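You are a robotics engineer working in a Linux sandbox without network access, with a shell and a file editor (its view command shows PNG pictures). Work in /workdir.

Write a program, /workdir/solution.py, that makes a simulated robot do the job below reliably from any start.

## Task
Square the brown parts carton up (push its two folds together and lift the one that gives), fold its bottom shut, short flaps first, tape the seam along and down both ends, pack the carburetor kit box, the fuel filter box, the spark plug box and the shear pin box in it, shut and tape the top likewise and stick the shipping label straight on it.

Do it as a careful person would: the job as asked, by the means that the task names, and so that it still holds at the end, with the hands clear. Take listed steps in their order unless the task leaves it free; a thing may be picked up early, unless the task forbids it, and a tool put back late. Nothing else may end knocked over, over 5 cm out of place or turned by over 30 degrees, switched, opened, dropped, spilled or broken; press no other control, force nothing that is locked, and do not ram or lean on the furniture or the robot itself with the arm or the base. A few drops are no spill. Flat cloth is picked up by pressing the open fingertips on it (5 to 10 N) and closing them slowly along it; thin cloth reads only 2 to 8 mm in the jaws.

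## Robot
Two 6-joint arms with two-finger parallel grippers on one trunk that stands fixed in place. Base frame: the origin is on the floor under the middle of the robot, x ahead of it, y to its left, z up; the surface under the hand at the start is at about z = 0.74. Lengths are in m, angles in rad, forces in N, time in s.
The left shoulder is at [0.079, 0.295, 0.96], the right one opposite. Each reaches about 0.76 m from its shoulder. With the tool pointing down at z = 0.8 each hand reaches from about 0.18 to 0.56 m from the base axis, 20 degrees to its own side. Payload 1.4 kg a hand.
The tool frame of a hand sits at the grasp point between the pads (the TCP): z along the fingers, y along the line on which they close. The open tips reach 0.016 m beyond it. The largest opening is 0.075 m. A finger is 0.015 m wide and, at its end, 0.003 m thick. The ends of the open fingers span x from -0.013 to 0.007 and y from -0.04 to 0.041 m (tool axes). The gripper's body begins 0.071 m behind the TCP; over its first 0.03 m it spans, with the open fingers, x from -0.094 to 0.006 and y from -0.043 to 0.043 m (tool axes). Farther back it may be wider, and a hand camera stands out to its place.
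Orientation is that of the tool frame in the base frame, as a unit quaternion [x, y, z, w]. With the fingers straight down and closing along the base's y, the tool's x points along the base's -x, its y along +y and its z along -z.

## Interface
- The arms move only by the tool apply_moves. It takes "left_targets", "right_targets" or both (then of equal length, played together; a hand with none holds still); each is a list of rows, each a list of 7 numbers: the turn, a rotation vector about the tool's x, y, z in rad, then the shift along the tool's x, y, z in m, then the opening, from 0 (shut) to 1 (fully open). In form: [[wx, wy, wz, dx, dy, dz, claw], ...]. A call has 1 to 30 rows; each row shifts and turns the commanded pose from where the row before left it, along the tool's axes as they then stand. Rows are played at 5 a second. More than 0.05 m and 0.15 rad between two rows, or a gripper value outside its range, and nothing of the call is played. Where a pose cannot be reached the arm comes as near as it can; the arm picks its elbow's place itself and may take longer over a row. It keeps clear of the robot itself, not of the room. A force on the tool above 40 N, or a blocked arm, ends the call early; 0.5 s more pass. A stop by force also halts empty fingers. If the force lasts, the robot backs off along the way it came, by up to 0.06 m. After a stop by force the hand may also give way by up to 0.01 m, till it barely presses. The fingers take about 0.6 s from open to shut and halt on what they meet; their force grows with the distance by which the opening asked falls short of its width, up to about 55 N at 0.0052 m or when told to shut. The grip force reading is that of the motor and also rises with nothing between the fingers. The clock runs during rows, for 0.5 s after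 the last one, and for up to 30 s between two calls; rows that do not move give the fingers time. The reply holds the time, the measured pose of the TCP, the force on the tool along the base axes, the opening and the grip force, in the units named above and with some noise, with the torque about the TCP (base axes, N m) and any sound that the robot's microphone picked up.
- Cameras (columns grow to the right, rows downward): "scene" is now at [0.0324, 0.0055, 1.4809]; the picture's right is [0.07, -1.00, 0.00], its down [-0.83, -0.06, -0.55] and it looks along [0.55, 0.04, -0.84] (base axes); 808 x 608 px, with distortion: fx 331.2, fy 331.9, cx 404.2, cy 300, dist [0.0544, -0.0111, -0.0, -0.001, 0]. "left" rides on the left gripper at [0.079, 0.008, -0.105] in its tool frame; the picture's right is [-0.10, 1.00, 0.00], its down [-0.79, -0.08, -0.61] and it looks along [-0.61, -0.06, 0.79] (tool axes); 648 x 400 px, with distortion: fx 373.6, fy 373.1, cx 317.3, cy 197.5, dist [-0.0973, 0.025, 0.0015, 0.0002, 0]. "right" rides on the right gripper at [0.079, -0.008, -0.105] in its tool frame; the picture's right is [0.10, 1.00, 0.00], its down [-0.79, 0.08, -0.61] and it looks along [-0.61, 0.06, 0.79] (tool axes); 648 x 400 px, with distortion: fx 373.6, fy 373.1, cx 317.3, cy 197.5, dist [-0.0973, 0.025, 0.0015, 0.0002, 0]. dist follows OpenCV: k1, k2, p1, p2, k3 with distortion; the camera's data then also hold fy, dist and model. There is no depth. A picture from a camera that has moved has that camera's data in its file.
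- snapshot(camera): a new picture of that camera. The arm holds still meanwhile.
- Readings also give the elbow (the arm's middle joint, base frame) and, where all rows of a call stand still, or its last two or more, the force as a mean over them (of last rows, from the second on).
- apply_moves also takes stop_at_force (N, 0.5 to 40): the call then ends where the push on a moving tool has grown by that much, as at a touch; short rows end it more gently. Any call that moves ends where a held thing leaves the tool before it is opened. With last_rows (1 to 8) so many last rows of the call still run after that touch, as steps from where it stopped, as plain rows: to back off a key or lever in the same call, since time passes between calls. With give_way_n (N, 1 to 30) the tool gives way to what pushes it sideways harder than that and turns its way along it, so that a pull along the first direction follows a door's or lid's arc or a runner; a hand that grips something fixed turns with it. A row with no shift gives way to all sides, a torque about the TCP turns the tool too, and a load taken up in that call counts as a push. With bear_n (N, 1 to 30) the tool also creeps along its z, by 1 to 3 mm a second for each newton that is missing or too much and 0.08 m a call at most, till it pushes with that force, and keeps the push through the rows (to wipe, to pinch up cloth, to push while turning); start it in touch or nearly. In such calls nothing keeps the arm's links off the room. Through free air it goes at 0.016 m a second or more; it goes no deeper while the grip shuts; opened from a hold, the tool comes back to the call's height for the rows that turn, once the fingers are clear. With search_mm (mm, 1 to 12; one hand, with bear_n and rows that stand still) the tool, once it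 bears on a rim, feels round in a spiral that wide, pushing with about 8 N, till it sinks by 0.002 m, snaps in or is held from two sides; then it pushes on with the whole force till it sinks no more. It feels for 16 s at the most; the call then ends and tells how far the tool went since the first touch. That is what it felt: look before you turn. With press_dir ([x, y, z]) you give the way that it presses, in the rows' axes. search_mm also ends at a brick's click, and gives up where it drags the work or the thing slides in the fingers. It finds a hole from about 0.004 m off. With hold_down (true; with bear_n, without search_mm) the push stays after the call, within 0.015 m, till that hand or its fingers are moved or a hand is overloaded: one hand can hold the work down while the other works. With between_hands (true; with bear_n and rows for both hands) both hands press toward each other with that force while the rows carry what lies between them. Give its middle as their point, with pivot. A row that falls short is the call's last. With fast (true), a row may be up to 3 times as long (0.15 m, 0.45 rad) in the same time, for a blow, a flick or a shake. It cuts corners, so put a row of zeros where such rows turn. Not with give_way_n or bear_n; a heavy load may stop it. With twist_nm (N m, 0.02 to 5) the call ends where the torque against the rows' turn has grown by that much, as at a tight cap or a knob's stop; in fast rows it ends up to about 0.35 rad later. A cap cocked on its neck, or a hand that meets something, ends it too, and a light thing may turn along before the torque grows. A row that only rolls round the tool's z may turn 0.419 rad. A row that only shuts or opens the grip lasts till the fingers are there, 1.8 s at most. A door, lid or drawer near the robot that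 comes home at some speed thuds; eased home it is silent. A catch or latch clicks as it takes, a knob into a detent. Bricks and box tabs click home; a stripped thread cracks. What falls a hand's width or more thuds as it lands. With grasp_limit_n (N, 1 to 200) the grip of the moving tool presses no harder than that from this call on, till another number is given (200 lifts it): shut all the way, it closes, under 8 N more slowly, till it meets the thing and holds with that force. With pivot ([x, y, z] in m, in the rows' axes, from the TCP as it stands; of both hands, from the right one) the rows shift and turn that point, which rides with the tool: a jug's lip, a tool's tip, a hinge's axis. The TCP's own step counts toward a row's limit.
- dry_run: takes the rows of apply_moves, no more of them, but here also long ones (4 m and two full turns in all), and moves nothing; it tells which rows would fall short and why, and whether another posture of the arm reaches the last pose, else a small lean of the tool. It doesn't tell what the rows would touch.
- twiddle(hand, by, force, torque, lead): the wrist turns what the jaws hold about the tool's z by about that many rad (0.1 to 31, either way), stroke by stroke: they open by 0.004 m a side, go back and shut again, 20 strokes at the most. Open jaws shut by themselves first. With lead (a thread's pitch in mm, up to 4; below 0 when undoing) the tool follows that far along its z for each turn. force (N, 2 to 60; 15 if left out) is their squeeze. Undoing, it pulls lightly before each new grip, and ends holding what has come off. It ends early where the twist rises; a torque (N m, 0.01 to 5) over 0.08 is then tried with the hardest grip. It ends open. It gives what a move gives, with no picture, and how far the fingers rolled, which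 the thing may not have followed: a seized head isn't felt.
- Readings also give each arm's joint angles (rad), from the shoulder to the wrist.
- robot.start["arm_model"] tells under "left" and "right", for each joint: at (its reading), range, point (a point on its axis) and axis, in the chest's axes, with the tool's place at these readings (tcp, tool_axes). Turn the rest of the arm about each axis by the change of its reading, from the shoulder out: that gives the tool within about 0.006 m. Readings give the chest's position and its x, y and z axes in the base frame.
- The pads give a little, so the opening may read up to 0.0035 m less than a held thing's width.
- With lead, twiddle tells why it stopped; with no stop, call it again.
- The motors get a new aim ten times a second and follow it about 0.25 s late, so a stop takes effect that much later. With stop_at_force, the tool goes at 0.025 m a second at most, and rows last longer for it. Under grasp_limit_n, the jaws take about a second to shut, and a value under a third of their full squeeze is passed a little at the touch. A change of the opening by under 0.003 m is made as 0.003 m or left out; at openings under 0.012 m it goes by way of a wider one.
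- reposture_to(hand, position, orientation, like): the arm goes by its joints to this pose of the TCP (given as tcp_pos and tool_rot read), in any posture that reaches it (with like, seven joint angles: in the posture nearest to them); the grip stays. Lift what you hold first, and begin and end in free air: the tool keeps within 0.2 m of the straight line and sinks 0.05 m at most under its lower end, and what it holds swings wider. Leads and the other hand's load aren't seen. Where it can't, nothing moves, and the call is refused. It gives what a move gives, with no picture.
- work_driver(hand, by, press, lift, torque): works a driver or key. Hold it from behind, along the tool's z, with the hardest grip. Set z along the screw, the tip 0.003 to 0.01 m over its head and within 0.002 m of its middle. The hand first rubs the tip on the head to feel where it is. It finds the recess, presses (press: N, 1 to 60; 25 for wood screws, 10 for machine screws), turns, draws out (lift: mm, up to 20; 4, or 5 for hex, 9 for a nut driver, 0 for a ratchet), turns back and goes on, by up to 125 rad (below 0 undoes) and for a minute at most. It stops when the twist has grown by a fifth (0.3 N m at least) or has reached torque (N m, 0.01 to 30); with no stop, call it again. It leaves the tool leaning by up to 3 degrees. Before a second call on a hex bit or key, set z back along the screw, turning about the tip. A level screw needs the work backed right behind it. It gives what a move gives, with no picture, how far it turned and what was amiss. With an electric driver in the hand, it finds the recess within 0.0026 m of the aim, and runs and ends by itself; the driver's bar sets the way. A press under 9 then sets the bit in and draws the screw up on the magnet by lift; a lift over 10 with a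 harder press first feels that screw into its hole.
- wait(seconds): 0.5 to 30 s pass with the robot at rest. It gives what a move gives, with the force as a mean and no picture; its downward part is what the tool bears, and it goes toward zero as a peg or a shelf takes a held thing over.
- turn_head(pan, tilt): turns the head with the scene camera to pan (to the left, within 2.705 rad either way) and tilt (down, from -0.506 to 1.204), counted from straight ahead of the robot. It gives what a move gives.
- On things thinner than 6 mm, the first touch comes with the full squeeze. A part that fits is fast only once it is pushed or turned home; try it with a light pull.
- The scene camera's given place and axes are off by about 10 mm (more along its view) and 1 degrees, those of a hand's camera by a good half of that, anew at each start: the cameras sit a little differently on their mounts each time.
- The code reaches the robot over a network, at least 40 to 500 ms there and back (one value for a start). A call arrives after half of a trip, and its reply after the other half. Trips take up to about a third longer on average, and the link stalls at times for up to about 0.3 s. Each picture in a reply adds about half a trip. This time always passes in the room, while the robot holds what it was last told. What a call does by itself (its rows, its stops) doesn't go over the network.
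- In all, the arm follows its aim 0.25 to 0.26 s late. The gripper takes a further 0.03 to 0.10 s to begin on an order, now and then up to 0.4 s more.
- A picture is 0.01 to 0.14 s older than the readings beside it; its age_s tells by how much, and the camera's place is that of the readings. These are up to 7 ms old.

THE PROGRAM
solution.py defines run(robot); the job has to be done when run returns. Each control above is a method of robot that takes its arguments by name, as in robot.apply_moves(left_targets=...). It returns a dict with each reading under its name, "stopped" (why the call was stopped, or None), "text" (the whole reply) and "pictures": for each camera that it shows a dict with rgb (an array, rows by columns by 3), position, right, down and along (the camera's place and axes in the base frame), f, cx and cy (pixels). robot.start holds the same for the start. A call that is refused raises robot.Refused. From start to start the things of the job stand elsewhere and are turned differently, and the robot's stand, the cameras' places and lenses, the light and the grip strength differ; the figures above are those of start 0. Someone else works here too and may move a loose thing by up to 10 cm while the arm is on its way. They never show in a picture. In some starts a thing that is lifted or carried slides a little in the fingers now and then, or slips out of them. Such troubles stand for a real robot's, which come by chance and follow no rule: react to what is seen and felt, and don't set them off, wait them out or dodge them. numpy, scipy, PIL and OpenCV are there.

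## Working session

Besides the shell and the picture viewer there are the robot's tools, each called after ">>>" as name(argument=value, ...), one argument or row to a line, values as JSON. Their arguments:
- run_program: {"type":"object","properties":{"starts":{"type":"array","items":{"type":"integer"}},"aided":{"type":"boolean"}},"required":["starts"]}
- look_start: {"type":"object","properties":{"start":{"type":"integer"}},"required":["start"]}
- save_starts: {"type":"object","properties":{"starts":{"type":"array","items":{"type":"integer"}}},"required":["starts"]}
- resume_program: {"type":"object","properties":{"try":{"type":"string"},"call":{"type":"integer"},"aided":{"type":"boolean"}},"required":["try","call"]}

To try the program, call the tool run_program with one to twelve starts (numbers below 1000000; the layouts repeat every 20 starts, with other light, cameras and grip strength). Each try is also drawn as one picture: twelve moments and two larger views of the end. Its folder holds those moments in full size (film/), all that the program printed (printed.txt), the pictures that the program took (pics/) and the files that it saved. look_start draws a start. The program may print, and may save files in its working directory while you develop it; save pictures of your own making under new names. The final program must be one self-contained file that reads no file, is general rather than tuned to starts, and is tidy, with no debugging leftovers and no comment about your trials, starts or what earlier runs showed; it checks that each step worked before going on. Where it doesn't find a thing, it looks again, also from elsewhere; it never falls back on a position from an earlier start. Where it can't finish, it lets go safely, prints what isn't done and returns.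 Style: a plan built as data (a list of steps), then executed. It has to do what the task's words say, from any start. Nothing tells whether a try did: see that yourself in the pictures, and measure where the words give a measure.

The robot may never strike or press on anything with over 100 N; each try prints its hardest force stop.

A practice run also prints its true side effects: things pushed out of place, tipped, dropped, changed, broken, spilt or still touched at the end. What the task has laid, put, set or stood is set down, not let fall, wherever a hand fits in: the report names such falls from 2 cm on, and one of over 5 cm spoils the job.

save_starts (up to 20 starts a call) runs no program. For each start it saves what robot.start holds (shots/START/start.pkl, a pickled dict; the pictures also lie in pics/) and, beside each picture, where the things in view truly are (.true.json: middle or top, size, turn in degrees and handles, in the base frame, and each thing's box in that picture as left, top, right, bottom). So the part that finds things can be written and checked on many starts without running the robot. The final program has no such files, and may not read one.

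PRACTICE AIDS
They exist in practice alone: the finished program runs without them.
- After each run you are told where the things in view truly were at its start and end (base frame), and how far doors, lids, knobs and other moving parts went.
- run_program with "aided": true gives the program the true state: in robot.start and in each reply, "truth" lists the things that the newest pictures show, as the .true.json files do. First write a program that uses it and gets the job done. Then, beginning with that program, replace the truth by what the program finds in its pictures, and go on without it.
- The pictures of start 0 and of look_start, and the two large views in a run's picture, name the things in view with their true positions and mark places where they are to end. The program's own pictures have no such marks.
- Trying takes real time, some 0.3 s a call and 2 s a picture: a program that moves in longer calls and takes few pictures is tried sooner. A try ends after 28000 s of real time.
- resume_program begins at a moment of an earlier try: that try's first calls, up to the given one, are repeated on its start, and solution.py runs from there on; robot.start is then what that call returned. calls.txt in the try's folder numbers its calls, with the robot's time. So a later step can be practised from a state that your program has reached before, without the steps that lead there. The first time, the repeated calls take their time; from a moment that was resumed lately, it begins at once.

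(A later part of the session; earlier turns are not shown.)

>>> run_program(
  starts=[40,41,42,43,44,45,47,48,49,51,52,53],
  aided=true,
)

```text
start 40: the program ran to its end; ended at 1502 s after 814 calls; force stops 0; side effects: none; picture: runs/105_start40/film.png
truly, at the start (base frame, m): brown parts carton middle [0.413, 0.027, 0.742], turned -75.0 degrees; carburetor kit box middle [0.301, 0.264, 0.757], turned 61.0 degrees; brown parts carton inside top [0.368, 0.015, 0.818], turned -75.0 degrees; fuel filter box middle [0.413, 0.206, 0.761], turned 171.0 degrees; spark plug box middle [0.573, 0.145, 0.753], turned 87.0 degrees; shear pin box middle [0.355, 0.4, 0.755], turned 145.0 degrees; shipping label middle [0.621, -0.263, 0.815], turned -75.0 degrees; brown parts carton front bottom flap middle [0.325, 0.003, 0.742], turned to 0.0 degrees (shut 90.0, open 0.0); brown parts carton left bottom flap middle [0.321, 0.033, 0.748], turned to 0.0 degrees (shut 90.0, open 0.0); brown parts carton back bottom flap middle [0.364, -0.142, 0.751], turned to 0.0 degrees (shut 90.0, open 0.0); brown parts carton left wall middle [0.406, 0.056, 0.748], turned to 2.0 degrees (shut 90.0, open 0.0); brown parts carton left top flap middle [0.49, 0.079, 0.748], turned to 0.0 degrees (shut 90.0, open 0.0); brown parts carton back wall middle [0.452, -0.118, 0.751], turned to 178.0 degrees (shut 90.0, open 0.0); brown parts carton front top flap middle [0.502, 0.05, 0.742], turned to 0.0 degrees (shut 90.0, open 0.0); brown parts carton back top flap middle [0.541, -0.094, 0.751], turned to 0.0 degrees (shut 90.0, open 0.0); red tape gun middle [0.379, -0.373, 0.769], turned -5.0 degrees
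truly, at the end (base frame, m): brown parts carton middle [0.426, 0.12, 0.795], turned 10.0 degrees; carburetor kit box middle [0.396, 0.074, 0.764], turned 13.0 degrees; fuel filter box middle [0.399, 0.006, 0.768], turned -167.0 degrees; spark plug box middle [0.494, 0.022, 0.76], turned 9.0 degrees; shear pin box middle [0.484, 0.087, 0.762], turned -170.0 degrees; red tape gun middle [0.365, -0.372, 0.769], turned -6.0 degrees
truly, parts that move: brown parts carton front bottom flap turns from 90 (shut) to 0 (open) degrees: 0 at the start, -1.5 to 90.3 on the way, 90 at the end; brown parts carton left bottom flap turns from 90 (shut) to 0 (open) degrees: 0 at the start, -0.1 to 149.7 on the way, 89.7 at the end; brown parts carton back bottom flap turns from 90 (shut) to 0 (open) degrees: 0 at the start, -66.1 to 90.3 on the way, 90 at the end; brown parts carton left wall turns from 90 (shut) to 0 (open) degrees: 2 at the start, 2 to 135 on the way, 87.5 at the end; brown parts carton left top flap turns from 90 (shut) to 0 (open) degrees: 0 at the start, -78.5 to 135.4 on the way, 90 at the end; brown parts carton back wall turns from 90 (shut) to 0 (open) degrees: 178 at the start, 45 to 178 on the way, 92.5 at the end; brown parts carton front top flap turns from 90 (shut) to 0 (open) degrees: 0 at the start, 0 to 90.3 on the way, 90.3 at the end; brown parts carton back top flap turns from 90 (shut) to 0 (open) degrees: 0 at the start, -1.5 to 90.3 on the way, 90.2 at the end

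start 41: the program ran to its end; ended at 1454 s after 785 calls; force stops 0; side effects: none; picture: runs/105_start41/film.png
truly, at the start (base frame, m): brown parts carton middle [0.48, 0.015, 0.742], turned -90.0 degrees; carburetor kit box middle [0.596, 0.358, 0.757], turned -162.0 degrees; brown parts carton inside top [0.433, 0.015, 0.818], turned -90.0 degrees; fuel filter box middle [0.438, 0.406, 0.761], turned -26.0 degrees; spark plug box middle [0.59, 0.214, 0.753], turned -137.0 degrees; shear pin box middle [0.374, 0.302, 0.755], turned -178.0 degrees; shipping label middle [0.65, -0.305, 0.815], turned -90.0 degrees; brown parts carton back bottom flap middle [0.389, -0.135, 0.751], turned to 0.0 degrees (shut 90.0, open 0.0); brown parts carton front bottom flap middle [0.389, 0.015, 0.742], turned to 0.0 degrees (shut 90.0, open 0.0); brown parts carton left bottom flap middle [0.393, 0.045, 0.748], turned to 0.0 degrees (shut 90.0, open 0.0); brown parts carton back wall middle [0.48, -0.135, 0.751], turned to 178.0 degrees (shut 90.0, open 0.0); brown parts carton left wall middle [0.48, 0.045, 0.748], turned to 2.0 degrees (shut 90.0, open 0.0); brown parts carton left top flap middle [0.567, 0.045, 0.748], turned to 0.0 degrees (shut 90.0, open 0.0); brown parts carton back top flap middle [0.571, -0.135, 0.751], turned to 0.0 degrees (shut 90.0, open 0.0); brown parts carton front top flap middle [0.571, 0.015, 0.742], turned to 0.0 degrees (shut 90.0, open 0.0)
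truly, at the end (base frame, m): brown parts carton middle [0.433, 0.125, 0.795], turned 8.0 degrees; carburetor kit box middle [0.398, 0.076, 0.764], turned -170.0 degrees; fuel filter box middle [0.406, 0.006, 0.768], turned 6.0 degrees; spark plug box middle [0.502, 0.024, 0.76], turned -174.0 degrees; shear pin box middle [0.494, 0.092, 0.762], turned -174.0 degrees; red tape gun middle [0.476, -0.433, 0.769], turned 1.0 degrees
truly, parts that move: brown parts carton back bottom flap turns from 90 (shut) to 0 (open) degrees: 0 at the start, -74.9 to 90.3 on the way, 90 at the end; brown parts carton front bottom flap turns from 90 (shut) to 0 (open) degrees: 0 at the start, 0 to 90.3 on the way, 90 at the end; brown parts carton left bottom flap turns from 90 (shut) to 0 (open) degrees: 0 at the start, -0.2 to 148.8 on the way, 89.7 at the end; brown parts carton back wall turns from 90 (shut) to 0 (open) degrees: 178 at the start, 45 to 178 on the way, 91.1 at the end; brown parts carton left wall turns from 90 (shut) to 0 (open) degrees: 2 at the start, 2 to 135 on the way, 88.9 at the end; brown parts carton left top flap turns from 90 (shut) to 0 (open) degrees: 0 at the start, -68.8 to 135.3 on the way, 89.9 at the end; brown parts carton back top flap turns from 90 (shut) to 0 (open) degrees: 0 at the start, -1.7 to 90.3 on the way, 90.2 at the end; brown parts carton front top flap turns from 90 (shut) to 0 (open) degrees: 0 at the start, 0 to 90.3 on the way, 90.2 at the end

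start 42: the program ran to its end; ended at 1320 s after 814 calls; force stops 0; side effects: none; picture: runs/105_start42/film.png
truly, at the start (base frame, m): brown parts carton middle [0.359, -0.049, 0.742], turned -71.0 degrees; carburetor kit box middle [0.316, 0.298, 0.757], turned 180.0 degrees; brown parts carton inside top [0.315, -0.064, 0.818], turned -71.0 degrees; fuel filter box middle [0.542, 0.258, 0.761], turned -8.0 degrees; spark plug box middle [0.3, 0.145, 0.753], turned -114.0 degrees; shear pin box middle [0.535, 0.149, 0.755], turned -52.0 degrees; shipping label middle [0.666, -0.315, 0.815], turned -95.0 degrees; brown parts carton back bottom flap middle [0.322, -0.22, 0.751], turned to 0.0 degrees (shut 90.0, open 0.0); brown parts carton front bottom flap middle [0.273, -0.078, 0.742], turned to 0.0 degrees (shut 90.0, open 0.0); brown parts carton left bottom flap middle [0.267, -0.049, 0.748], turned to 0.0 degrees (shut 90.0, open 0.0); brown parts carton back wall middle [0.408, -0.19, 0.751], turned to 178.0 degrees (shut 90.0, open 0.0); brown parts carton left wall middle [0.349, -0.02, 0.748], turned to 2.0 degrees (shut 90.0, open 0.0); brown parts carton back top flap middle [0.495, -0.16, 0.751], turned to 0.0 degrees (shut 90.0, open 0.0); brown parts carton front top flap middle [0.446, -0.019, 0.742], turned to 0.0 degrees (shut 90.0, open 0.0); brown parts carton left top flap middle [0.432, 0.008, 0.748], turned to 0.0 degrees (shut 90.0, open 0.0); red tape gun middle [0.433, -0.41, 0.769], turned -2.0 degrees
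truly, at the end (base frame, m): brown parts carton middle [0.433, 0.119, 0.795], turned 8.0 degrees; carburetor kit box middle [0.4, 0.071, 0.764], turned -168.0 degrees; fuel filter box middle [0.405, 0.003, 0.768], turned 11.0 degrees; spark plug box middle [0.502, 0.018, 0.76], turned -171.0 degrees; shear pin box middle [0.496, 0.086, 0.762], turned 11.0 degrees; red tape gun middle [0.431, -0.405, 0.769], turned -3.0 degrees
truly, parts that move: brown parts carton back bottom flap turns from 90 (shut) to 0 (open) degrees: 0 at the start, -83.1 to 90.3 on the way, 90 at the end; brown parts carton front bottom flap turns from 90 (shut) to 0 (open) degrees: 0 at the start, 0 to 90.3 on the way, 90 at the end; brown parts carton left bottom flap turns from 90 (shut) to 0 (open) degrees: 0 at the start, 0 to 146.8 on the way, 89.7 at the end; brown parts carton back wall turns from 90 (shut) to 0 (open) degrees: 178 at the start, 45 to 178 on the way, 92.6 at the end; brown parts carton left wall turns from 90 (shut) to 0 (open) degrees: 2 at the start, 2 to 135 on the way, 87.4 at the end; brown parts carton back top flap turns from 90 (shut) to 0 (open) degrees: 0 at the start, -0.9 to 90.3 on the way, 90.2 at the end; brown parts carton front top flap turns from 90 (shut) to 0 (open) degrees: 0 at the start, 0 to 90.3 on the way, 90.2 at the end; brown parts carton left top flap turns from 90 (shut) to 0 (open) degrees: 0 at the start, -69.6 to 135.3 on the way, 89.9 at the end

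start 43: the program ran to its end; ended at 1421 s after 847 calls; force stops 0; side effects: none; picture: runs/105_start43/film.png
truly, at the start (base frame, m): brown parts carton middle [0.38, 0.039, 0.742], turned -104.0 degrees; carburetor kit box middle [0.379, 0.309, 0.757], turned 57.0 degrees; brown parts carton inside top [0.335, 0.051, 0.818], turned -104.0 degrees; fuel filter box middle [0.516, 0.23, 0.761], turned -168.0 degrees; spark plug box middle [0.216, 0.236, 0.753], turned -124.0 degrees; shear pin box middle [0.267, 0.447, 0.755], turned 1.0 degrees; shipping label middle [0.514, -0.214, 0.815], turned -105.0 degrees; red tape gun middle [0.352, -0.396, 0.769], turned -5.0 degrees; brown parts carton left bottom flap middle [0.303, 0.09, 0.748], turned to 0.0 degrees (shut 90.0, open 0.0); brown parts carton left wall middle [0.388, 0.068, 0.748], turned to 2.0 degrees (shut 90.0, open 0.0); brown parts carton front bottom flap middle [0.292, 0.062, 0.742], turned to 0.0 degrees (shut 90.0, open 0.0); brown parts carton right wall middle [0.336, -0.136, 0.744], turned to 2.0 degrees (shut 90.0, open 0.0); brown parts carton right top flap middle [0.42, -0.157, 0.744], turned to -0.0 degrees (shut 90.0, open 0.0); brown parts carton left top flap middle [0.472, 0.047, 0.748], turned to 0.0 degrees (shut 90.0, open 0.0); label feeder middle [0.539, -0.221, 0.777], turned -105.0 degrees; brown parts carton right bottom flap middle [0.251, -0.114, 0.744], turned to -0.0 degrees (shut 90.0, open 0.0)
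truly, at the end (base frame, m): brown parts carton middle [0.426, 0.167, 0.795], turned 9.0 degrees; carburetor kit box middle [0.395, 0.119, 0.764], turned 12.0 degrees; fuel filter box middle [0.402, 0.052, 0.768], turned -168.0 degrees; spark plug box middle [0.496, 0.065, 0.76], turned -172.0 degrees; shear pin box middle [0.482, 0.134, 0.762], turned 10.0 degrees; shipping label middle [0.435, 0.123, 0.85], turned -81.0 degrees; red tape gun middle [0.353, -0.391, 0.769], turned -5.0 degrees
truly, parts that move: brown parts carton left bottom flap turns from 90 (shut) to 0 (open) degrees: 0 at the start, 0 to 153.6 on the way, 89.7 at the end; brown parts carton left wall turns from 90 (shut) to 0 (open) degrees: 2 at the start, 2 to 135 on the way, 87.5 at the end; brown parts carton front bottom flap turns from 90 (shut) to 0 (open) degrees: 0 at the start, 0 to 90.4 on the way, 90 at the end; brown parts carton right wall turns from 90 (shut) to 0 (open) degrees: 2 at the start, 2 to 99.4 on the way, 87.5 at the end; brown parts carton right top flap turns from 90 (shut) to 0 (open) degrees: -0 at the start, -0 to 150.7 on the way, 89.9 at the end; brown parts carton left top flap turns from 90 (shut) to 0 (open) degrees: 0 at the start, -62.9 to 135.2 on the way, 89.9 at the end; brown parts carton right bottom flap turns from 90 (shut) to 0 (open) degrees: -0 at the start, -0.1 to 146.6 on the way, 89.7 at the end; brown parts carton back wall turns from 90 (shut) to 0 (open) degrees: 178 at the start, 45 to 178 on the way, 92.5 at the end

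start 44: the program ran to its end; ended at 1606 s after 793 calls; force stops 0; side effects: none; picture: runs/105_start44/film.png
truly, at the start (base frame, m): brown parts carton middle [0.486, 0.032, 0.742], turned -103.0 degrees; carburetor kit box middle [0.486, 0.302, 0.757], turned 117.0 degrees; brown parts carton inside top [0.44, 0.043, 0.818], turned -103.0 degrees; fuel filter box middle [0.503, 0.441, 0.761], turned -79.0 degrees; spark plug box middle [0.37, 0.311, 0.753], turned -159.0 degrees; shear pin box middle [0.416, 0.464, 0.755], turned 71.0 degrees; shipping label middle [0.674, -0.242, 0.815], turned -92.0 degrees; brown parts carton back bottom flap middle [0.363, -0.092, 0.751], turned to 0.0 degrees (shut 90.0, open 0.0); brown parts carton left bottom flap middle [0.408, 0.082, 0.748], turned to 0.0 degrees (shut 90.0, open 0.0); brown parts carton front bottom flap middle [0.397, 0.053, 0.742], turned to 0.0 degrees (shut 90.0, open 0.0); brown parts carton back wall middle [0.452, -0.113, 0.751], turned to 178.0 degrees (shut 90.0, open 0.0); brown parts carton left wall middle [0.493, 0.062, 0.748], turned to 2.0 degrees (shut 90.0, open 0.0); brown parts carton back top flap middle [0.54, -0.134, 0.751], turned to 0.0 degrees (shut 90.0, open 0.0); brown parts carton left top flap middle [0.578, 0.042, 0.748], turned to 0.0 degrees (shut 90.0, open 0.0); brown parts carton front top flap middle [0.575, 0.012, 0.742], turned to 0.0 degrees (shut 90.0, open 0.0); red tape gun middle [0.424, -0.353, 0.769], turned 1.0 degrees
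truly, at the end (base frame, m): brown parts carton middle [0.43, 0.115, 0.795], turned 9.0 degrees; carburetor kit box middle [0.396, 0.069, 0.764], turned -170.0 degrees; fuel filter box middle [0.4, -0.001, 0.768], turned 11.0 degrees; spark plug box middle [0.498, 0.015, 0.76], turned -172.0 degrees; shear pin box middle [0.492, 0.082, 0.762], turned 8.0 degrees; red tape gun middle [0.413, -0.347, 0.769], turned 0.0 degrees
truly, parts that move: brown parts carton back bottom flap turns from 90 (shut) to 0 (open) degrees: 0 at the start, -83 to 90.3 on the way, 90 at the end; brown parts carton left bottom flap turns from 90 (shut) to 0 (open) degrees: 0 at the start, 0 to 150.3 on the way, 89.7 at the end; brown parts carton front bottom flap turns from 90 (shut) to 0 (open) degrees: 0 at the start, 0 to 90.3 on the way, 90 at the end; brown parts carton back wall turns from 90 (shut) to 0 (open) degrees: 178 at the start, 45 to 178 on the way, 92.3 at the end; brown parts carton left wall turns from 90 (shut) to 0 (open) degrees: 2 at the start, 2 to 135 on the way, 87.7 at the end; brown parts carton back top flap turns from 90 (shut) to 0 (open) degrees: 0 at the start, -0.4 to 90.3 on the way, 90.2 at the end; brown parts carton left top flap turns from 90 (shut) to 0 (open) degrees: 0 at the start, -72.6 to 135.4 on the way, 89.9 at the end; brown parts carton front top flap turns from 90 (shut) to 0 (open) degrees: 0 at the start, -1.4 to 90.3 on the way, 90.2 at the end

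start 45: the program ran to its end; ended at 1457 s after 798 calls; force stops 0; side effects: none; picture: runs/105_start45/film.png
truly, at the start (base frame, m): brown parts carton middle [0.43, -0.035, 0.742], turned -90.0 degrees; carburetor kit box middle [0.529, 0.322, 0.757], turned -129.0 degrees; brown parts carton inside top [0.383, -0.035, 0.818], turned -90.0 degrees; fuel filter box middle [0.48, 0.202, 0.761], turned 113.0 degrees; spark plug box middle [0.34, 0.181, 0.753], turned -32.0 degrees; shear pin box middle [0.321, 0.377, 0.755], turned -175.0 degrees; shipping label middle [0.6, -0.355, 0.815], turned -90.0 degrees; brown parts carton back bottom flap middle [0.339, -0.185, 0.751], turned to 0.0 degrees (shut 90.0, open 0.0); brown parts carton front bottom flap middle [0.339, -0.035, 0.742], turned to 0.0 degrees (shut 90.0, open 0.0); brown parts carton left bottom flap middle [0.343, -0.005, 0.748], turned to 0.0 degrees (shut 90.0, open 0.0); brown parts carton back wall middle [0.43, -0.185, 0.751], turned to 178.0 degrees (shut 90.0, open 0.0); brown parts carton left wall middle [0.43, -0.005, 0.748], turned to 2.0 degrees (shut 90.0, open 0.0); brown parts carton back top flap middle [0.521, -0.185, 0.751], turned to 0.0 degrees (shut 90.0, open 0.0); brown parts carton front top flap middle [0.521, -0.035, 0.742], turned to 0.0 degrees (shut 90.0, open 0.0); brown parts carton left top flap middle [0.517, -0.005, 0.748], turned to 0.0 degrees (shut 90.0, open 0.0); label feeder middle [0.626, -0.355, 0.777], turned -90.0 degrees
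truly, at the end (base frame, m): brown parts carton middle [0.427, 0.114, 0.795], turned 11.0 degrees; carburetor kit box middle [0.398, 0.062, 0.764], turned -168.0 degrees; fuel filter box middle [0.409, -0.005, 0.768], turned -167.0 degrees; spark plug box middle [0.499, 0.013, 0.76], turned 12.0 degrees; shear pin box middle [0.49, 0.078, 0.762], turned -168.0 degrees; shipping label middle [0.442, 0.07, 0.85], turned -80.0 degrees; red tape gun middle [0.435, -0.486, 0.769], turned 0.0 degrees
truly, parts that move: brown parts carton back bottom flap turns from 90 (shut) to 0 (open) degrees: 0 at the start, -79.8 to 90.3 on the way, 90 at the end; brown parts carton front bottom flap turns from 90 (shut) to 0 (open) degrees: 0 at the start, 0 to 90.3 on the way, 90 at the end; brown parts carton left bottom flap turns from 90 (shut) to 0 (open) degrees: 0 at the start, 0 to 149.7 on the way, 89.7 at the end; brown parts carton back wall turns from 90 (shut) to 0 (open) degrees: 178 at the start, 45 to 178 on the way, 92.5 at the end; brown parts carton left wall turns from 90 (shut) to 0 (open) degrees: 2 at the start, 2 to 135 on the way, 87.5 at the end; brown parts carton back top flap turns from 90 (shut) to 0 (open) degrees: 0 at the start, -1.5 to 90.3 on the way, 90.2 at the end; brown parts carton front top flap turns from 90 (shut) to 0 (open) degrees: 0 at the start, -2.9 to 90.3 on the way, 90.3 at the end; brown parts carton left top flap turns from 90 (shut) to 0 (open) degrees: 0 at the start, -62.1 to 135.3 on the way, 89.9 at the end

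start 47: the program ran to its end; ended at 208 s after 144 calls; force stops 0; side effects: none; picture: runs/105_start47/film.png
truly, at the start (base frame, m): brown parts carton middle [0.458, -0.125, 0.742], turned -104.0 degrees; carburetor kit box middle [0.542, 0.147, 0.757], turned -168.0 degrees; brown parts carton inside top [0.413, -0.114, 0.818], turned -104.0 degrees; fuel filter box middle [0.665, -0.044, 0.761], turned -176.0 degrees; spark plug box middle [0.385, 0.133, 0.753], turned -159.0 degrees; shear pin box middle [0.52, 0.288, 0.755], turned 14.0 degrees; brown parts carton back bottom flap middle [0.334, -0.248, 0.751], turned to 0.0 degrees (shut 90.0, open 0.0); brown parts carton front bottom flap middle [0.37, -0.103, 0.742], turned to 0.0 degrees (shut 90.0, open 0.0); brown parts carton left bottom flap middle [0.381, -0.075, 0.748], turned to 0.0 degrees (shut 90.0, open 0.0); brown parts carton back wall middle [0.422, -0.27, 0.751], turned to 178.0 degrees (shut 90.0, open 0.0); brown parts carton left wall middle [0.466, -0.096, 0.748], turned to 2.0 degrees (shut 90.0, open 0.0); brown parts carton back top flap middle [0.511, -0.293, 0.751], turned to 0.0 degrees (shut 90.0, open 0.0); brown parts carton front top flap middle [0.547, -0.147, 0.742], turned to 0.0 degrees (shut 90.0, open 0.0); brown parts carton left top flap middle [0.551, -0.117, 0.748], turned to 0.0 degrees (shut 90.0, open 0.0)
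truly, at the end (base frame, m): carburetor kit box middle [0.365, 0.299, 0.757], turned -178.0 degrees; fuel filter box middle [0.665, -0.044, 0.761], turned -176.0 degrees; spark plug box middle [0.452, 0.417, 0.753], turned 152.0 degrees; shear pin box middle [0.52, 0.288, 0.755], turned 14.0 degrees; shipping label middle [0.706, -0.412, 0.815], turned -69.0 degrees; brown parts carton back wall middle [0.422, -0.27, 0.751], turned to 178.0 degrees (shut 90.0, open 0.0); red tape gun middle [0.541, -0.572, 0.769], turned 1.0 degrees; brown parts carton right top flap middle [0.5, -0.321, 0.744], turned to -0.0 degrees (shut 90.0, open 0.0); brown parts carton back top flap middle [0.511, -0.293, 0.751], turned to 0.0 degrees (shut 90.0, open 0.0)
truly, parts that move: brown parts carton back bottom flap turns from 90 (shut) to 0 (open) degrees: 0 at the start, 0 to 0 on the way, 0 at the end; brown parts carton front bottom flap turns from 90 (shut) to 0 (open) degrees: 0 at the start, 0 to 0 on the way, 0 at the end; brown parts carton left bottom flap turns from 90 (shut) to 0 (open) degrees: 0 at the start, 0 to 0 on the way, 0 at the end; brown parts carton back wall turns from 90 (shut) to 0 (open) degrees: 178 at the start, 178 to 178 on the way, 178 at the end; brown parts carton left wall turns from 90 (shut) to 0 (open) degrees: 2 at the start, 2 to 2 on the way, 2 at the end; brown parts carton back top flap turns from 90 (shut) to 0 (open) degrees: 0 at the start, 0 to 0 on the way, 0 at the end; brown parts carton front top flap turns from 90 (shut) to 0 (open) degrees: 0 at the start, 0 to 0 on the way, 0 at the end; brown parts carton left top flap turns from 90 (shut) to 0 (open) degrees: 0 at the start, 0 to 0 on the way, 0 at the end

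start 48: the program ran to its end; ended at 1628 s after 854 calls; force stops 0; side effects: none; picture: runs/105_start48/film.png
truly, at the start (base frame, m): brown parts carton middle [0.43, 0.015, 0.742], turned -90.0 degrees; carburetor kit box middle [0.516, 0.378, 0.757], turned -5.0 degrees; brown parts carton inside top [0.383, 0.015, 0.818], turned -90.0 degrees; fuel filter box middle [0.53, 0.284, 0.761], turned -42.0 degrees; spark plug box middle [0.313, 0.286, 0.753], turned 172.0 degrees; shear pin box middle [0.327, 0.404, 0.755], turned -26.0 degrees; shipping label middle [0.6, -0.305, 0.815], turned -90.0 degrees; brown parts carton back bottom flap middle [0.339, -0.135, 0.751], turned to 0.0 degrees (shut 90.0, open 0.0); brown parts carton front bottom flap middle [0.339, 0.015, 0.742], turned to 0.0 degrees (shut 90.0, open 0.0); brown parts carton left bottom flap middle [0.343, 0.045, 0.748], turned to 0.0 degrees (shut 90.0, open 0.0); brown parts carton back wall middle [0.43, -0.135, 0.751], turned to 178.0 degrees (shut 90.0, open 0.0); brown parts carton left wall middle [0.43, 0.045, 0.748], turned to 2.0 degrees (shut 90.0, open 0.0); brown parts carton back top flap middle [0.521, -0.135, 0.751], turned to 0.0 degrees (shut 90.0, open 0.0); brown parts carton front top flap middle [0.521, 0.015, 0.742], turned to 0.0 degrees (shut 90.0, open 0.0); brown parts carton left top flap middle [0.517, 0.045, 0.748], turned to 0.0 degrees (shut 90.0, open 0.0)
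truly, at the end (base frame, m): brown parts carton middle [0.436, 0.105, 0.795], turned 11.0 degrees; carburetor kit box middle [0.406, 0.057, 0.764], turned 14.0 degrees; fuel filter box middle [0.413, -0.012, 0.768], turned 11.0 degrees; spark plug box middle [0.509, 0.003, 0.76], turned -168.0 degrees; shear pin box middle [0.495, 0.073, 0.762], turned 14.0 degrees; shipping label middle [0.447, 0.066, 0.85], turned -78.0 degrees; red tape gun middle [0.433, -0.427, 0.769], turned 5.0 degrees
truly, parts that move: brown parts carton back bottom flap turns from 90 (shut) to 0 (open) degrees: 0 at the start, -68.9 to 90.3 on the way, 90 at the end; brown parts carton front bottom flap turns from 90 (shut) to 0 (open) degrees: 0 at the start, -5.7 to 90.3 on the way, 90 at the end; brown parts carton left bottom flap turns from 90 (shut) to 0 (open) degrees: 0 at the start, 0 to 151.4 on the way, 89.7 at the end; brown parts carton back wall turns from 90 (shut) to 0 (open) degrees: 178 at the start, 45 to 178 on the way, 92.6 at the end; brown parts carton left wall turns from 90 (shut) to 0 (open) degrees: 2 at the start, 2 to 135 on the way, 87.4 at the end; brown parts carton back top flap turns from 90 (shut) to 0 (open) degrees: 0 at the start, -2.7 to 90.3 on the way, 90 at the end; brown parts carton front top flap turns from 90 (shut) to 0 (open) degrees: 0 at the start, -0.1 to 90.3 on the way, 90.2 at the end; brown parts carton left top flap turns from 90 (shut) to 0 (open) degrees: 0 at the start, -74.2 to 135.4 on the way, 89.9 at the end

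start 49: the program ran to its end; ended at 1548 s after 860 calls; force stops 0; side effects: none; picture: runs/105_start49/film.png
truly, at the start (base frame, m): brown parts carton middle [0.348, -0.061, 0.742], turned -62.0 degrees; carburetor kit box middle [0.454, 0.253, 0.757], turned -48.0 degrees; brown parts carton inside top [0.307, -0.084, 0.818], turned -62.0 degrees; fuel filter box middle [0.443, 0.149, 0.761], turned -173.0 degrees; spark plug box middle [0.263, 0.163, 0.753], turned -167.0 degrees; shear pin box middle [0.296, 0.345, 0.755], turned 51.0 degrees; shipping label middle [0.609, -0.359, 0.815], turned -93.0 degrees; brown parts carton back bottom flap middle [0.339, -0.237, 0.751], turned to 0.0 degrees (shut 90.0, open 0.0); brown parts carton back wall middle [0.42, -0.193, 0.751], turned to 178.0 degrees (shut 90.0, open 0.0); brown parts carton front bottom flap middle [0.268, -0.105, 0.742], turned to 0.0 degrees (shut 90.0, open 0.0); brown parts carton left bottom flap middle [0.257, -0.076, 0.748], turned to 0.0 degrees (shut 90.0, open 0.0); brown parts carton left wall middle [0.334, -0.035, 0.748], turned to 2.0 degrees (shut 90.0, open 0.0); brown parts carton back top flap middle [0.5, -0.15, 0.751], turned to 0.0 degrees (shut 90.0, open 0.0); brown parts carton front top flap middle [0.429, -0.018, 0.742], turned to 0.0 degrees (shut 90.0, open 0.0); brown parts carton left top flap middle [0.411, 0.007, 0.748], turned to 0.0 degrees (shut 90.0, open 0.0); label feeder middle [0.635, -0.36, 0.777], turned -93.0 degrees
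truly, at the end (base frame, m): brown parts carton middle [0.418, 0.118, 0.795], turned 13.0 degrees; carburetor kit box middle [0.383, 0.063, 0.764], turned 15.0 degrees; fuel filter box middle [0.396, -0.006, 0.768], turned -170.0 degrees; spark plug box middle [0.486, 0.018, 0.76], turned -167.0 degrees; shear pin box middle [0.474, 0.081, 0.762], turned 12.0 degrees; shipping label middle [0.424, 0.075, 0.85], turned -77.0 degrees; red tape gun middle [0.398, -0.517, 0.769], turned -3.0 degrees
truly, parts that move: brown parts carton back bottom flap turns from 90 (shut) to 0 (open) degrees: 0 at the start, -75.9 to 90.4 on the way, 90 at the end; brown parts carton back wall turns from 90 (shut) to 0 (open) degrees: 178 at the start, 45 to 178 on the way, 92 at the end; brown parts carton front bottom flap turns from 90 (shut) to 0 (open) degrees: 0 at the start, -3.5 to 90.4 on the way, 90 at the end; brown parts carton left bottom flap turns from 90 (shut) to 0 (open) degrees: 0 at the start, 0 to 152.7 on the way, 89.7 at the end; brown parts carton left wall turns from 90 (shut) to 0 (open) degrees: 2 at the start, 2 to 135 on the way, 88 at the end; brown parts carton back top flap turns from 90 (shut) to 0 (open) degrees: 0 at the start, -2.7 to 90.3 on the way, 90.2 at the end; brown parts carton front top flap turns from 90 (shut) to 0 (open) degrees: 0 at the start, 0 to 90.3 on the way, 90.3 at the end; brown parts carton left top flap turns from 90 (shut) to 0 (open) degrees: 0 at the start, -68 to 135.3 on the way, 90 at the end

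start 51: the program ran to its end; ended at 1444 s after 871 calls; force stops 0; side effects: none; picture: runs/105_start51/film.png
truly, at the start (base frame, m): brown parts carton middle [0.373, -0.058, 0.742], turned -119.0 degrees; carburetor kit box middle [0.488, 0.278, 0.757], turned 83.0 degrees; brown parts carton inside top [0.332, -0.035, 0.818], turned -119.0 degrees; fuel filter box middle [0.453, 0.157, 0.761], turned -93.0 degrees; spark plug box middle [0.355, 0.337, 0.753], turned -129.0 degrees; shear pin box middle [0.375, 0.135, 0.755], turned 122.0 degrees; shipping label middle [0.595, -0.313, 0.815], turned -100.0 degrees; red tape gun middle [0.379, -0.37, 0.769], turned 2.0 degrees; brown parts carton right top flap middle [0.362, -0.258, 0.744], turned to -0.0 degrees (shut 90.0, open 0.0); brown parts carton back top flap middle [0.38, -0.233, 0.751], turned to 0.0 degrees (shut 90.0, open 0.0); brown parts carton right wall middle [0.286, -0.215, 0.744], turned to 2.0 degrees (shut 90.0, open 0.0); brown parts carton back wall middle [0.301, -0.189, 0.751], turned to 178.0 degrees (shut 90.0, open 0.0); brown parts carton back bottom flap middle [0.221, -0.145, 0.751], turned to 0.0 degrees (shut 90.0, open 0.0); label feeder middle [0.621, -0.317, 0.777], turned -100.0 degrees
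truly, at the end (base frame, m): brown parts carton middle [0.43, 0.116, 0.795], turned 10.0 degrees; carburetor kit box middle [0.397, 0.065, 0.764], turned 13.0 degrees; fuel filter box middle [0.405, -0.004, 0.768], turned -172.0 degrees; spark plug box middle [0.5, 0.016, 0.76], turned -169.0 degrees; shear pin box middle [0.489, 0.083, 0.762], turned -168.0 degrees; red tape gun middle [0.37, -0.36, 0.769], turned 2.0 degrees
truly, parts that move: brown parts carton right top flap turns from 90 (shut) to 0 (open) degrees: -0 at the start, -0 to 149.8 on the way, 89.9 at the end; brown parts carton back top flap turns from 90 (shut) to 0 (open) degrees: 0 at the start, -0.5 to 90.3 on the way, 90.2 at the end; brown parts carton right wall turns from 90 (shut) to 0 (open) degrees: 2 at the start, 2 to 135 on the way, 87.4 at the end; brown parts carton back wall turns from 90 (shut) to 0 (open) degrees: 178 at the start, 45 to 178 on the way, 92.6 at the end; brown parts carton back bottom flap turns from 90 (shut) to 0 (open) degrees: 0 at the start, -82.1 to 90.3 on the way, 90 at the end; brown parts carton left bottom flap turns from 90 (shut) to 0 (open) degrees: 0 at the start, 0 to 150.8 on the way, 89.7 at the end; brown parts carton front bottom flap turns from 90 (shut) to 0 (open) degrees: 0 at the start, -3 to 90.3 on the way, 90 at the end; brown parts carton left wall turns from 90 (shut) to 0 (open) degrees: 2 at the start, 2 to 135 on the way, 87.4 at the end

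start 52: the program ran to its end; ended at 1284 s after 791 calls; force stops 0; side effects: none; picture: runs/105_start52/film.png
truly, at the start (base frame, m): brown parts carton middle [0.422, 0.019, 0.742], turned -82.0 degrees; carburetor kit box middle [0.422, 0.247, 0.757], turned -101.0 degrees; brown parts carton inside top [0.375, 0.012, 0.818], turned -82.0 degrees; fuel filter box middle [0.404, 0.355, 0.761], turned 0.0 degrees; spark plug box middle [0.221, 0.347, 0.753], turned -162.0 degrees; shear pin box middle [0.278, 0.185, 0.755], turned 44.0 degrees; shipping label middle [0.392, -0.353, 0.815], turned -91.0 degrees; red tape gun middle [0.346, -0.522, 0.769], turned 6.0 degrees; label feeder middle [0.418, -0.353, 0.777], turned -91.0 degrees; brown parts carton left bottom flap middle [0.331, 0.036, 0.748], turned to 0.0 degrees (shut 90.0, open 0.0); brown parts carton left wall middle [0.418, 0.049, 0.748], turned to 2.0 degrees (shut 90.0, open 0.0); brown parts carton front bottom flap middle [0.331, 0.006, 0.742], turned to 0.0 degrees (shut 90.0, open 0.0); brown parts carton right bottom flap middle [0.36, -0.172, 0.744], turned to -0.0 degrees (shut 90.0, open 0.0); brown parts carton back bottom flap middle [0.352, -0.142, 0.751], turned to 0.0 degrees (shut 90.0, open 0.0); brown parts carton left top flap middle [0.504, 0.061, 0.748], turned to 0.0 degrees (shut 90.0, open 0.0); brown parts carton right wall middle [0.447, -0.16, 0.744], turned to 2.0 degrees (shut 90.0, open 0.0)
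truly, at the end (base frame, m): brown parts carton middle [0.43, 0.116, 0.795], turned 9.0 degrees; carburetor kit box middle [0.394, 0.067, 0.764], turned -170.0 degrees; fuel filter box middle [0.402, -0.003, 0.768], turned 9.0 degrees; spark plug box middle [0.495, 0.014, 0.76], turned -169.0 degrees; shear pin box middle [0.491, 0.081, 0.762], turned 10.0 degrees; shipping label middle [0.437, 0.073, 0.85], turned -81.0 degrees; red tape gun middle [0.338, -0.508, 0.769], turned 7.0 degrees; label feeder middle [0.418, -0.353, 0.777], turned -91.0 degrees
truly, parts that move: brown parts carton left bottom flap turns from 90 (shut) to 0 (open) degrees: 0 at the start, 0 to 150.4 on the way, 89.7 at the end; brown parts carton left wall turns from 90 (shut) to 0 (open) degrees: 2 at the start, 2 to 135 on the way, 87.4 at the end; brown parts carton front bottom flap turns from 90 (shut) to 0 (open) degrees: 0 at the start, 0 to 90.3 on the way, 90 at the end; brown parts carton right bottom flap turns from 90 (shut) to 0 (open) degrees: -0 at the start, -0 to 147.1 on the way, 89.7 at the end; brown parts carton back bottom flap turns from 90 (shut) to 0 (open) degrees: 0 at the start, -78.3 to 90.3 on the way, 90 at the end; brown parts carton left top flap turns from 90 (shut) to 0 (open) degrees: 0 at the start, -70 to 135.3 on the way, 89.9 at the end; brown parts carton right wall turns from 90 (shut) to 0 (open) degrees: 2 at the start, 2 to 135 on the way, 87.4 at the end; brown parts carton back wall turns from 90 (shut) to 0 (open) degrees: 178 at the start, 45 to 178 on the way, 92.6 at the end

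start 53: the program ran to its end; ended at 1435 s after 805 calls; force stops 0; side effects: none; picture: runs/105_start53/film.png
truly, at the start (base frame, m): brown parts carton middle [0.38, 0.065, 0.742], turned -90.0 degrees; carburetor kit box middle [0.384, 0.374, 0.757], turned -177.0 degrees; brown parts carton inside top [0.333, 0.065, 0.818], turned -90.0 degrees; fuel filter box middle [0.339, 0.259, 0.761], turned -61.0 degrees; spark plug box middle [0.286, 0.465, 0.753], turned 158.0 degrees; shear pin box middle [0.547, 0.32, 0.755], turned -17.0 degrees; shipping label middle [0.55, -0.255, 0.815], turned -90.0 degrees; brown parts carton back bottom flap middle [0.289, -0.085, 0.751], turned to 0.0 degrees (shut 90.0, open 0.0); brown parts carton front bottom flap middle [0.289, 0.065, 0.742], turned to 0.0 degrees (shut 90.0, open 0.0); brown parts carton left bottom flap middle [0.293, 0.095, 0.748], turned to 0.0 degrees (shut 90.0, open 0.0); brown parts carton back wall middle [0.38, -0.085, 0.751], turned to 178.0 degrees (shut 90.0, open 0.0); brown parts carton left wall middle [0.38, 0.095, 0.748], turned to 2.0 degrees (shut 90.0, open 0.0); brown parts carton back top flap middle [0.471, -0.085, 0.751], turned to 0.0 degrees (shut 90.0, open 0.0); brown parts carton front top flap middle [0.471, 0.065, 0.742], turned to 0.0 degrees (shut 90.0, open 0.0); brown parts carton left top flap middle [0.467, 0.095, 0.748], turned to 0.0 degrees (shut 90.0, open 0.0); label feeder middle [0.576, -0.255, 0.777], turned -90.0 degrees
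truly, at the end (base frame, m): brown parts carton middle [0.431, 0.121, 0.795], turned 9.0 degrees; carburetor kit box middle [0.395, 0.074, 0.764], turned -170.0 degrees; fuel filter box middle [0.402, 0.004, 0.768], turned 9.0 degrees; spark plug box middle [0.496, 0.022, 0.76], turned -170.0 degrees; shear pin box middle [0.489, 0.086, 0.762], turned 8.0 degrees; red tape gun middle [0.377, -0.381, 0.769], turned 2.0 degrees
truly, parts that move: brown parts carton back bottom flap turns from 90 (shut) to 0 (open) degrees: 0 at the start, -81.7 to 90.3 on the way, 90 at the end; brown parts carton front bottom flap turns from 90 (shut) to 0 (open) degrees: 0 at the start, -4 to 90.3 on the way, 90 at the end; brown parts carton left bottom flap turns from 90 (shut) to 0 (open) degrees: 0 at the start, 0 to 151.8 on the way, 89.7 at the end; brown parts carton back wall turns from 90 (shut) to 0 (open) degrees: 178 at the start, 45 to 178 on the way, 92.5 at the end; brown parts carton left wall turns from 90 (shut) to 0 (open) degrees: 2 at the start, 2 to 135 on the way, 87.5 at the end; brown parts carton back top flap turns from 90 (shut) to 0 (open) degrees: 0 at the start, -1.1 to 90.3 on the way, 90.2 at the end; brown parts carton front top flap turns from 90 (shut) to 0 (open) degrees: 0 at the start, -1.1 to 90.3 on the way, 90.2 at the end; brown parts carton left top flap turns from 90 (shut) to 0 (open) degrees: 0 at the start, -67.7 to 135.3 on the way, 89.9 at the end
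```

```bash
cd /workdir; ls runs | tail -1; dev/st 105
```

```text
105_start53
105_start40 #719 29 'the tape gun has been moved') @confirm:1260<grip_gun:1796<return_gun:1854
    END done t 1502 real 1718
105_start41 END done t 1454 real 1662
105_start42 END done t 1320 real 1571
105_start43 END done t 1421 real 1676
105_start44 #219 9 '(stopped in row 7 (right hand): the held thing left the tool; the commanded pose is now the measured one)') @grip_gun:1804<take_gun:2016
    #403 18 'the carburetor kit box is not where it was') @see_box:2206<grip_box:2225<pack:2324
    #698 29 'the tape gun has been moved') @confirm:1260<grip_gun:1796<return_gun:1854
    END done t 1606 real 1792
105_start45 #449 19 'the fuel filter box is not where it was') @see_box:2206<grip_box:2225<pack:2324
    END done t 1457 real 1655
105_start47 #93 1 'the spark plug box is not where it was') @see_box:2206<grip_box:2225<move_box:2268<clear_work_area:227
    #123 1 'there is no room for the fuel filter box') @free_spot:2259<move_box:2266<clear_work_area:2279
    #130 1 'there is no room for the fuel filter box') @free_spot:2259<move_box:2266<clear_work_area:2279
    #137 1 'there is no room for the fuel filter box') @free_spot:2259<move_box:2266<clear_work_area:2279
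    END FAIL 1 t 208 real 240
105_start48 #501 21 'the shear pin box is not where it was') @see_box:2206<grip_box:2225<pack:2324
    #689 29 'the tape gun has been moved') @confirm:1260<grip_gun:1796<return_gun:1854
    #781 33 'the carton does not stand as it should') @see_carton:1271<press_label:2513
    #803 33 'the carton does not stand as it should') @see_carton:1271<press_label:2513
    #825 33 'the carton does not stand as it should') @see_carton:1271<press_label:2513
    #847 33 'the carton does not stand as it should') @see_carton:1271<press_label:2513
    END FAIL 33 t 1628 real 1844
105_start49 #70 1 'the carburetor kit box is not where it was') @see_box:2206<grip_box:2225<move_box:2268<clear_work_area:227
    #687 25 '(stopped in row 9 (right hand): the held thing left the tool; the commanded pose is now the measured one)') @grip_gun:1804<take_gun:2016
    END done t 1548 real 1752
105_start51 #468 18 'the carburetor kit box is not between the fingers') @check_grip:2213<grip_box:2228<pack:2324
    #574 20 '(stopped in row 6 (left hand): the held thing left the tool; the commanded pose is now the measured one)') @grip_box:2230<pack:2324
    END done t 1444 real 1661
105_start52 END done t 1284 real 1528
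105_start53 #260 9 'the tape gun has been moved') @confirm:1260<grip_gun:1796<take_gun:2016
    #636 25 'the tape gun has been moved') @confirm:1260<grip_gun:1796<take_gun:2016
    END done t 1435 real 1637
```

```bash
cd /workdir; grep -E "^(==|    find|    move|    table|TROUBLE|    box)" runs/105_start47/log.txt | cut -c1-160 | head -40; echo; awk '/^== 33/{c++} c==1' runs/105_start48/log.txt | grep -E "carton|look|stuck" | cut -c1-160; grep -H confirm runs/105_*/log.txt | awk '$NF>60' | sed 's/runs.105_//; s/.log.txt: *confirm//' | tr '\n' ';'
```

```text
== 0 look round (call 0, t 0)
    find tape gun ([440,-585,769] 900m 86 100)
    find flat carton ([433,-199,740] -14.1 95 100)
    find shipping label ([690,-411,815] 20.7 92 100)
    find carburetor kit box ([533,142,740] 11.5 97 100)
    find fuel filter box ([653,-48,740] 2.9 91 100)
    find spark plug box ([379,130,740] 20.2 99 100)
    find shear pin box ([513,282,740] 15.1 94 100)
    table [275,-175,740] 0m
== 1 move the boxes out of the way (call 63, t 105)
    find carburetor kit box ([533,142,740] 11.5 97 100)
    move carburetor kit box 250m 0 10 [360,300,740] 0
    box [4,0,0] -292m (94 100) ([-5,-4] -1)
    box [0,2,0] 532m (93 100) ([-5,-2] 0)
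    find carburetor kit box ([359,294,740] 2.6 90 100)
    find spark plug box ([379,130,740] 20.4 99 100)
    move spark plug box 250m 0 0 [390,420,740] 0
    box [3,0,0] -347m (98 100) ([-3,-3] -1)
    box [61,61,0] 829m (101 58) ([-4,-2] 0)
TROUBLE 1 Trouble('the spark plug box is not where it was')
== 1 move the boxes out of the way (call 99, t 153)
    find spark plug box ([440,188,740] 19.8 99 100)
    move spark plug box 250m 0 0 [450,420,740] -30
    box [4,2,0] 599m (97 100) ([-3,-3] -1)
    box [0,1,0] 27m (96 100) ([-3,-2] -1)
    find spark plug box ([447,410,740] 151.7 95 100)
    find fuel filter box ([653,-48,740] 2.7 91 100)
TROUBLE 1 Trouble('there is no room for the fuel filter box')
== 1 move the boxes out of the way (call 129, t 190)
    find fuel filter box ([654,-48,740] 2.7 91 100)
TROUBLE 1 Trouble('there is no room for the fuel filter box')
== 1 move the boxes out of the way (call 136, t 198)
    find fuel filter box ([654,-48,740] 2.6 92 100)
TROUBLE 1 Trouble('there is no room for the fuel filter box')

#781 look scene | C[436,105,795]y11t90
    carton [441,39] 11.4 704m [90.2,71.4,98.0,97.0] 76 (err [-12,8] 0 true 90,91,90,90)
  print: Trying to press the label on: the carton does not stand as it should.
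TROUBLE 33 Trouble('the carton does not stand as it should')
  @ see_carton:1271 < press_label:2513 < carry_out:2610
#782 look scene | C[436,105,795]y11t90
start40 tape gun 186;start40/log.txt:  @ confirm:1260 < grip_gun:1796 < return_gun:1854 < carry_out:2610;start40 tape gun 188;start44 tape gun 224;start44/log.txt:  @ confirm:1260 < grip_gun:1796 < return_gun:1854 < carry_out:2610;start44 tape gun 210;start48 tape gun 84;start48 tape gun 254;start48/log.txt:  @ confirm:1260 < grip_gun:1796 < return_gun:1854 < carry_out:2610;start48 tape gun 250;start49 flat carton 61;start49 tape gun 63;start49 tape gun 115;start52 tape gun 85;start53 tape gun 260;start53/log.txt:  @ confirm:1260 < grip_gun:1796 < take_gun:2016 < carry_out:2610;start53 tape gun 239;start53 tape gun 175;start53/log.txt:  @ confirm:1260 < grip_gun:1796 < take_gun:2016 < carry_out:2610;start53 tape gun 174;start53 tape gun 155;
```

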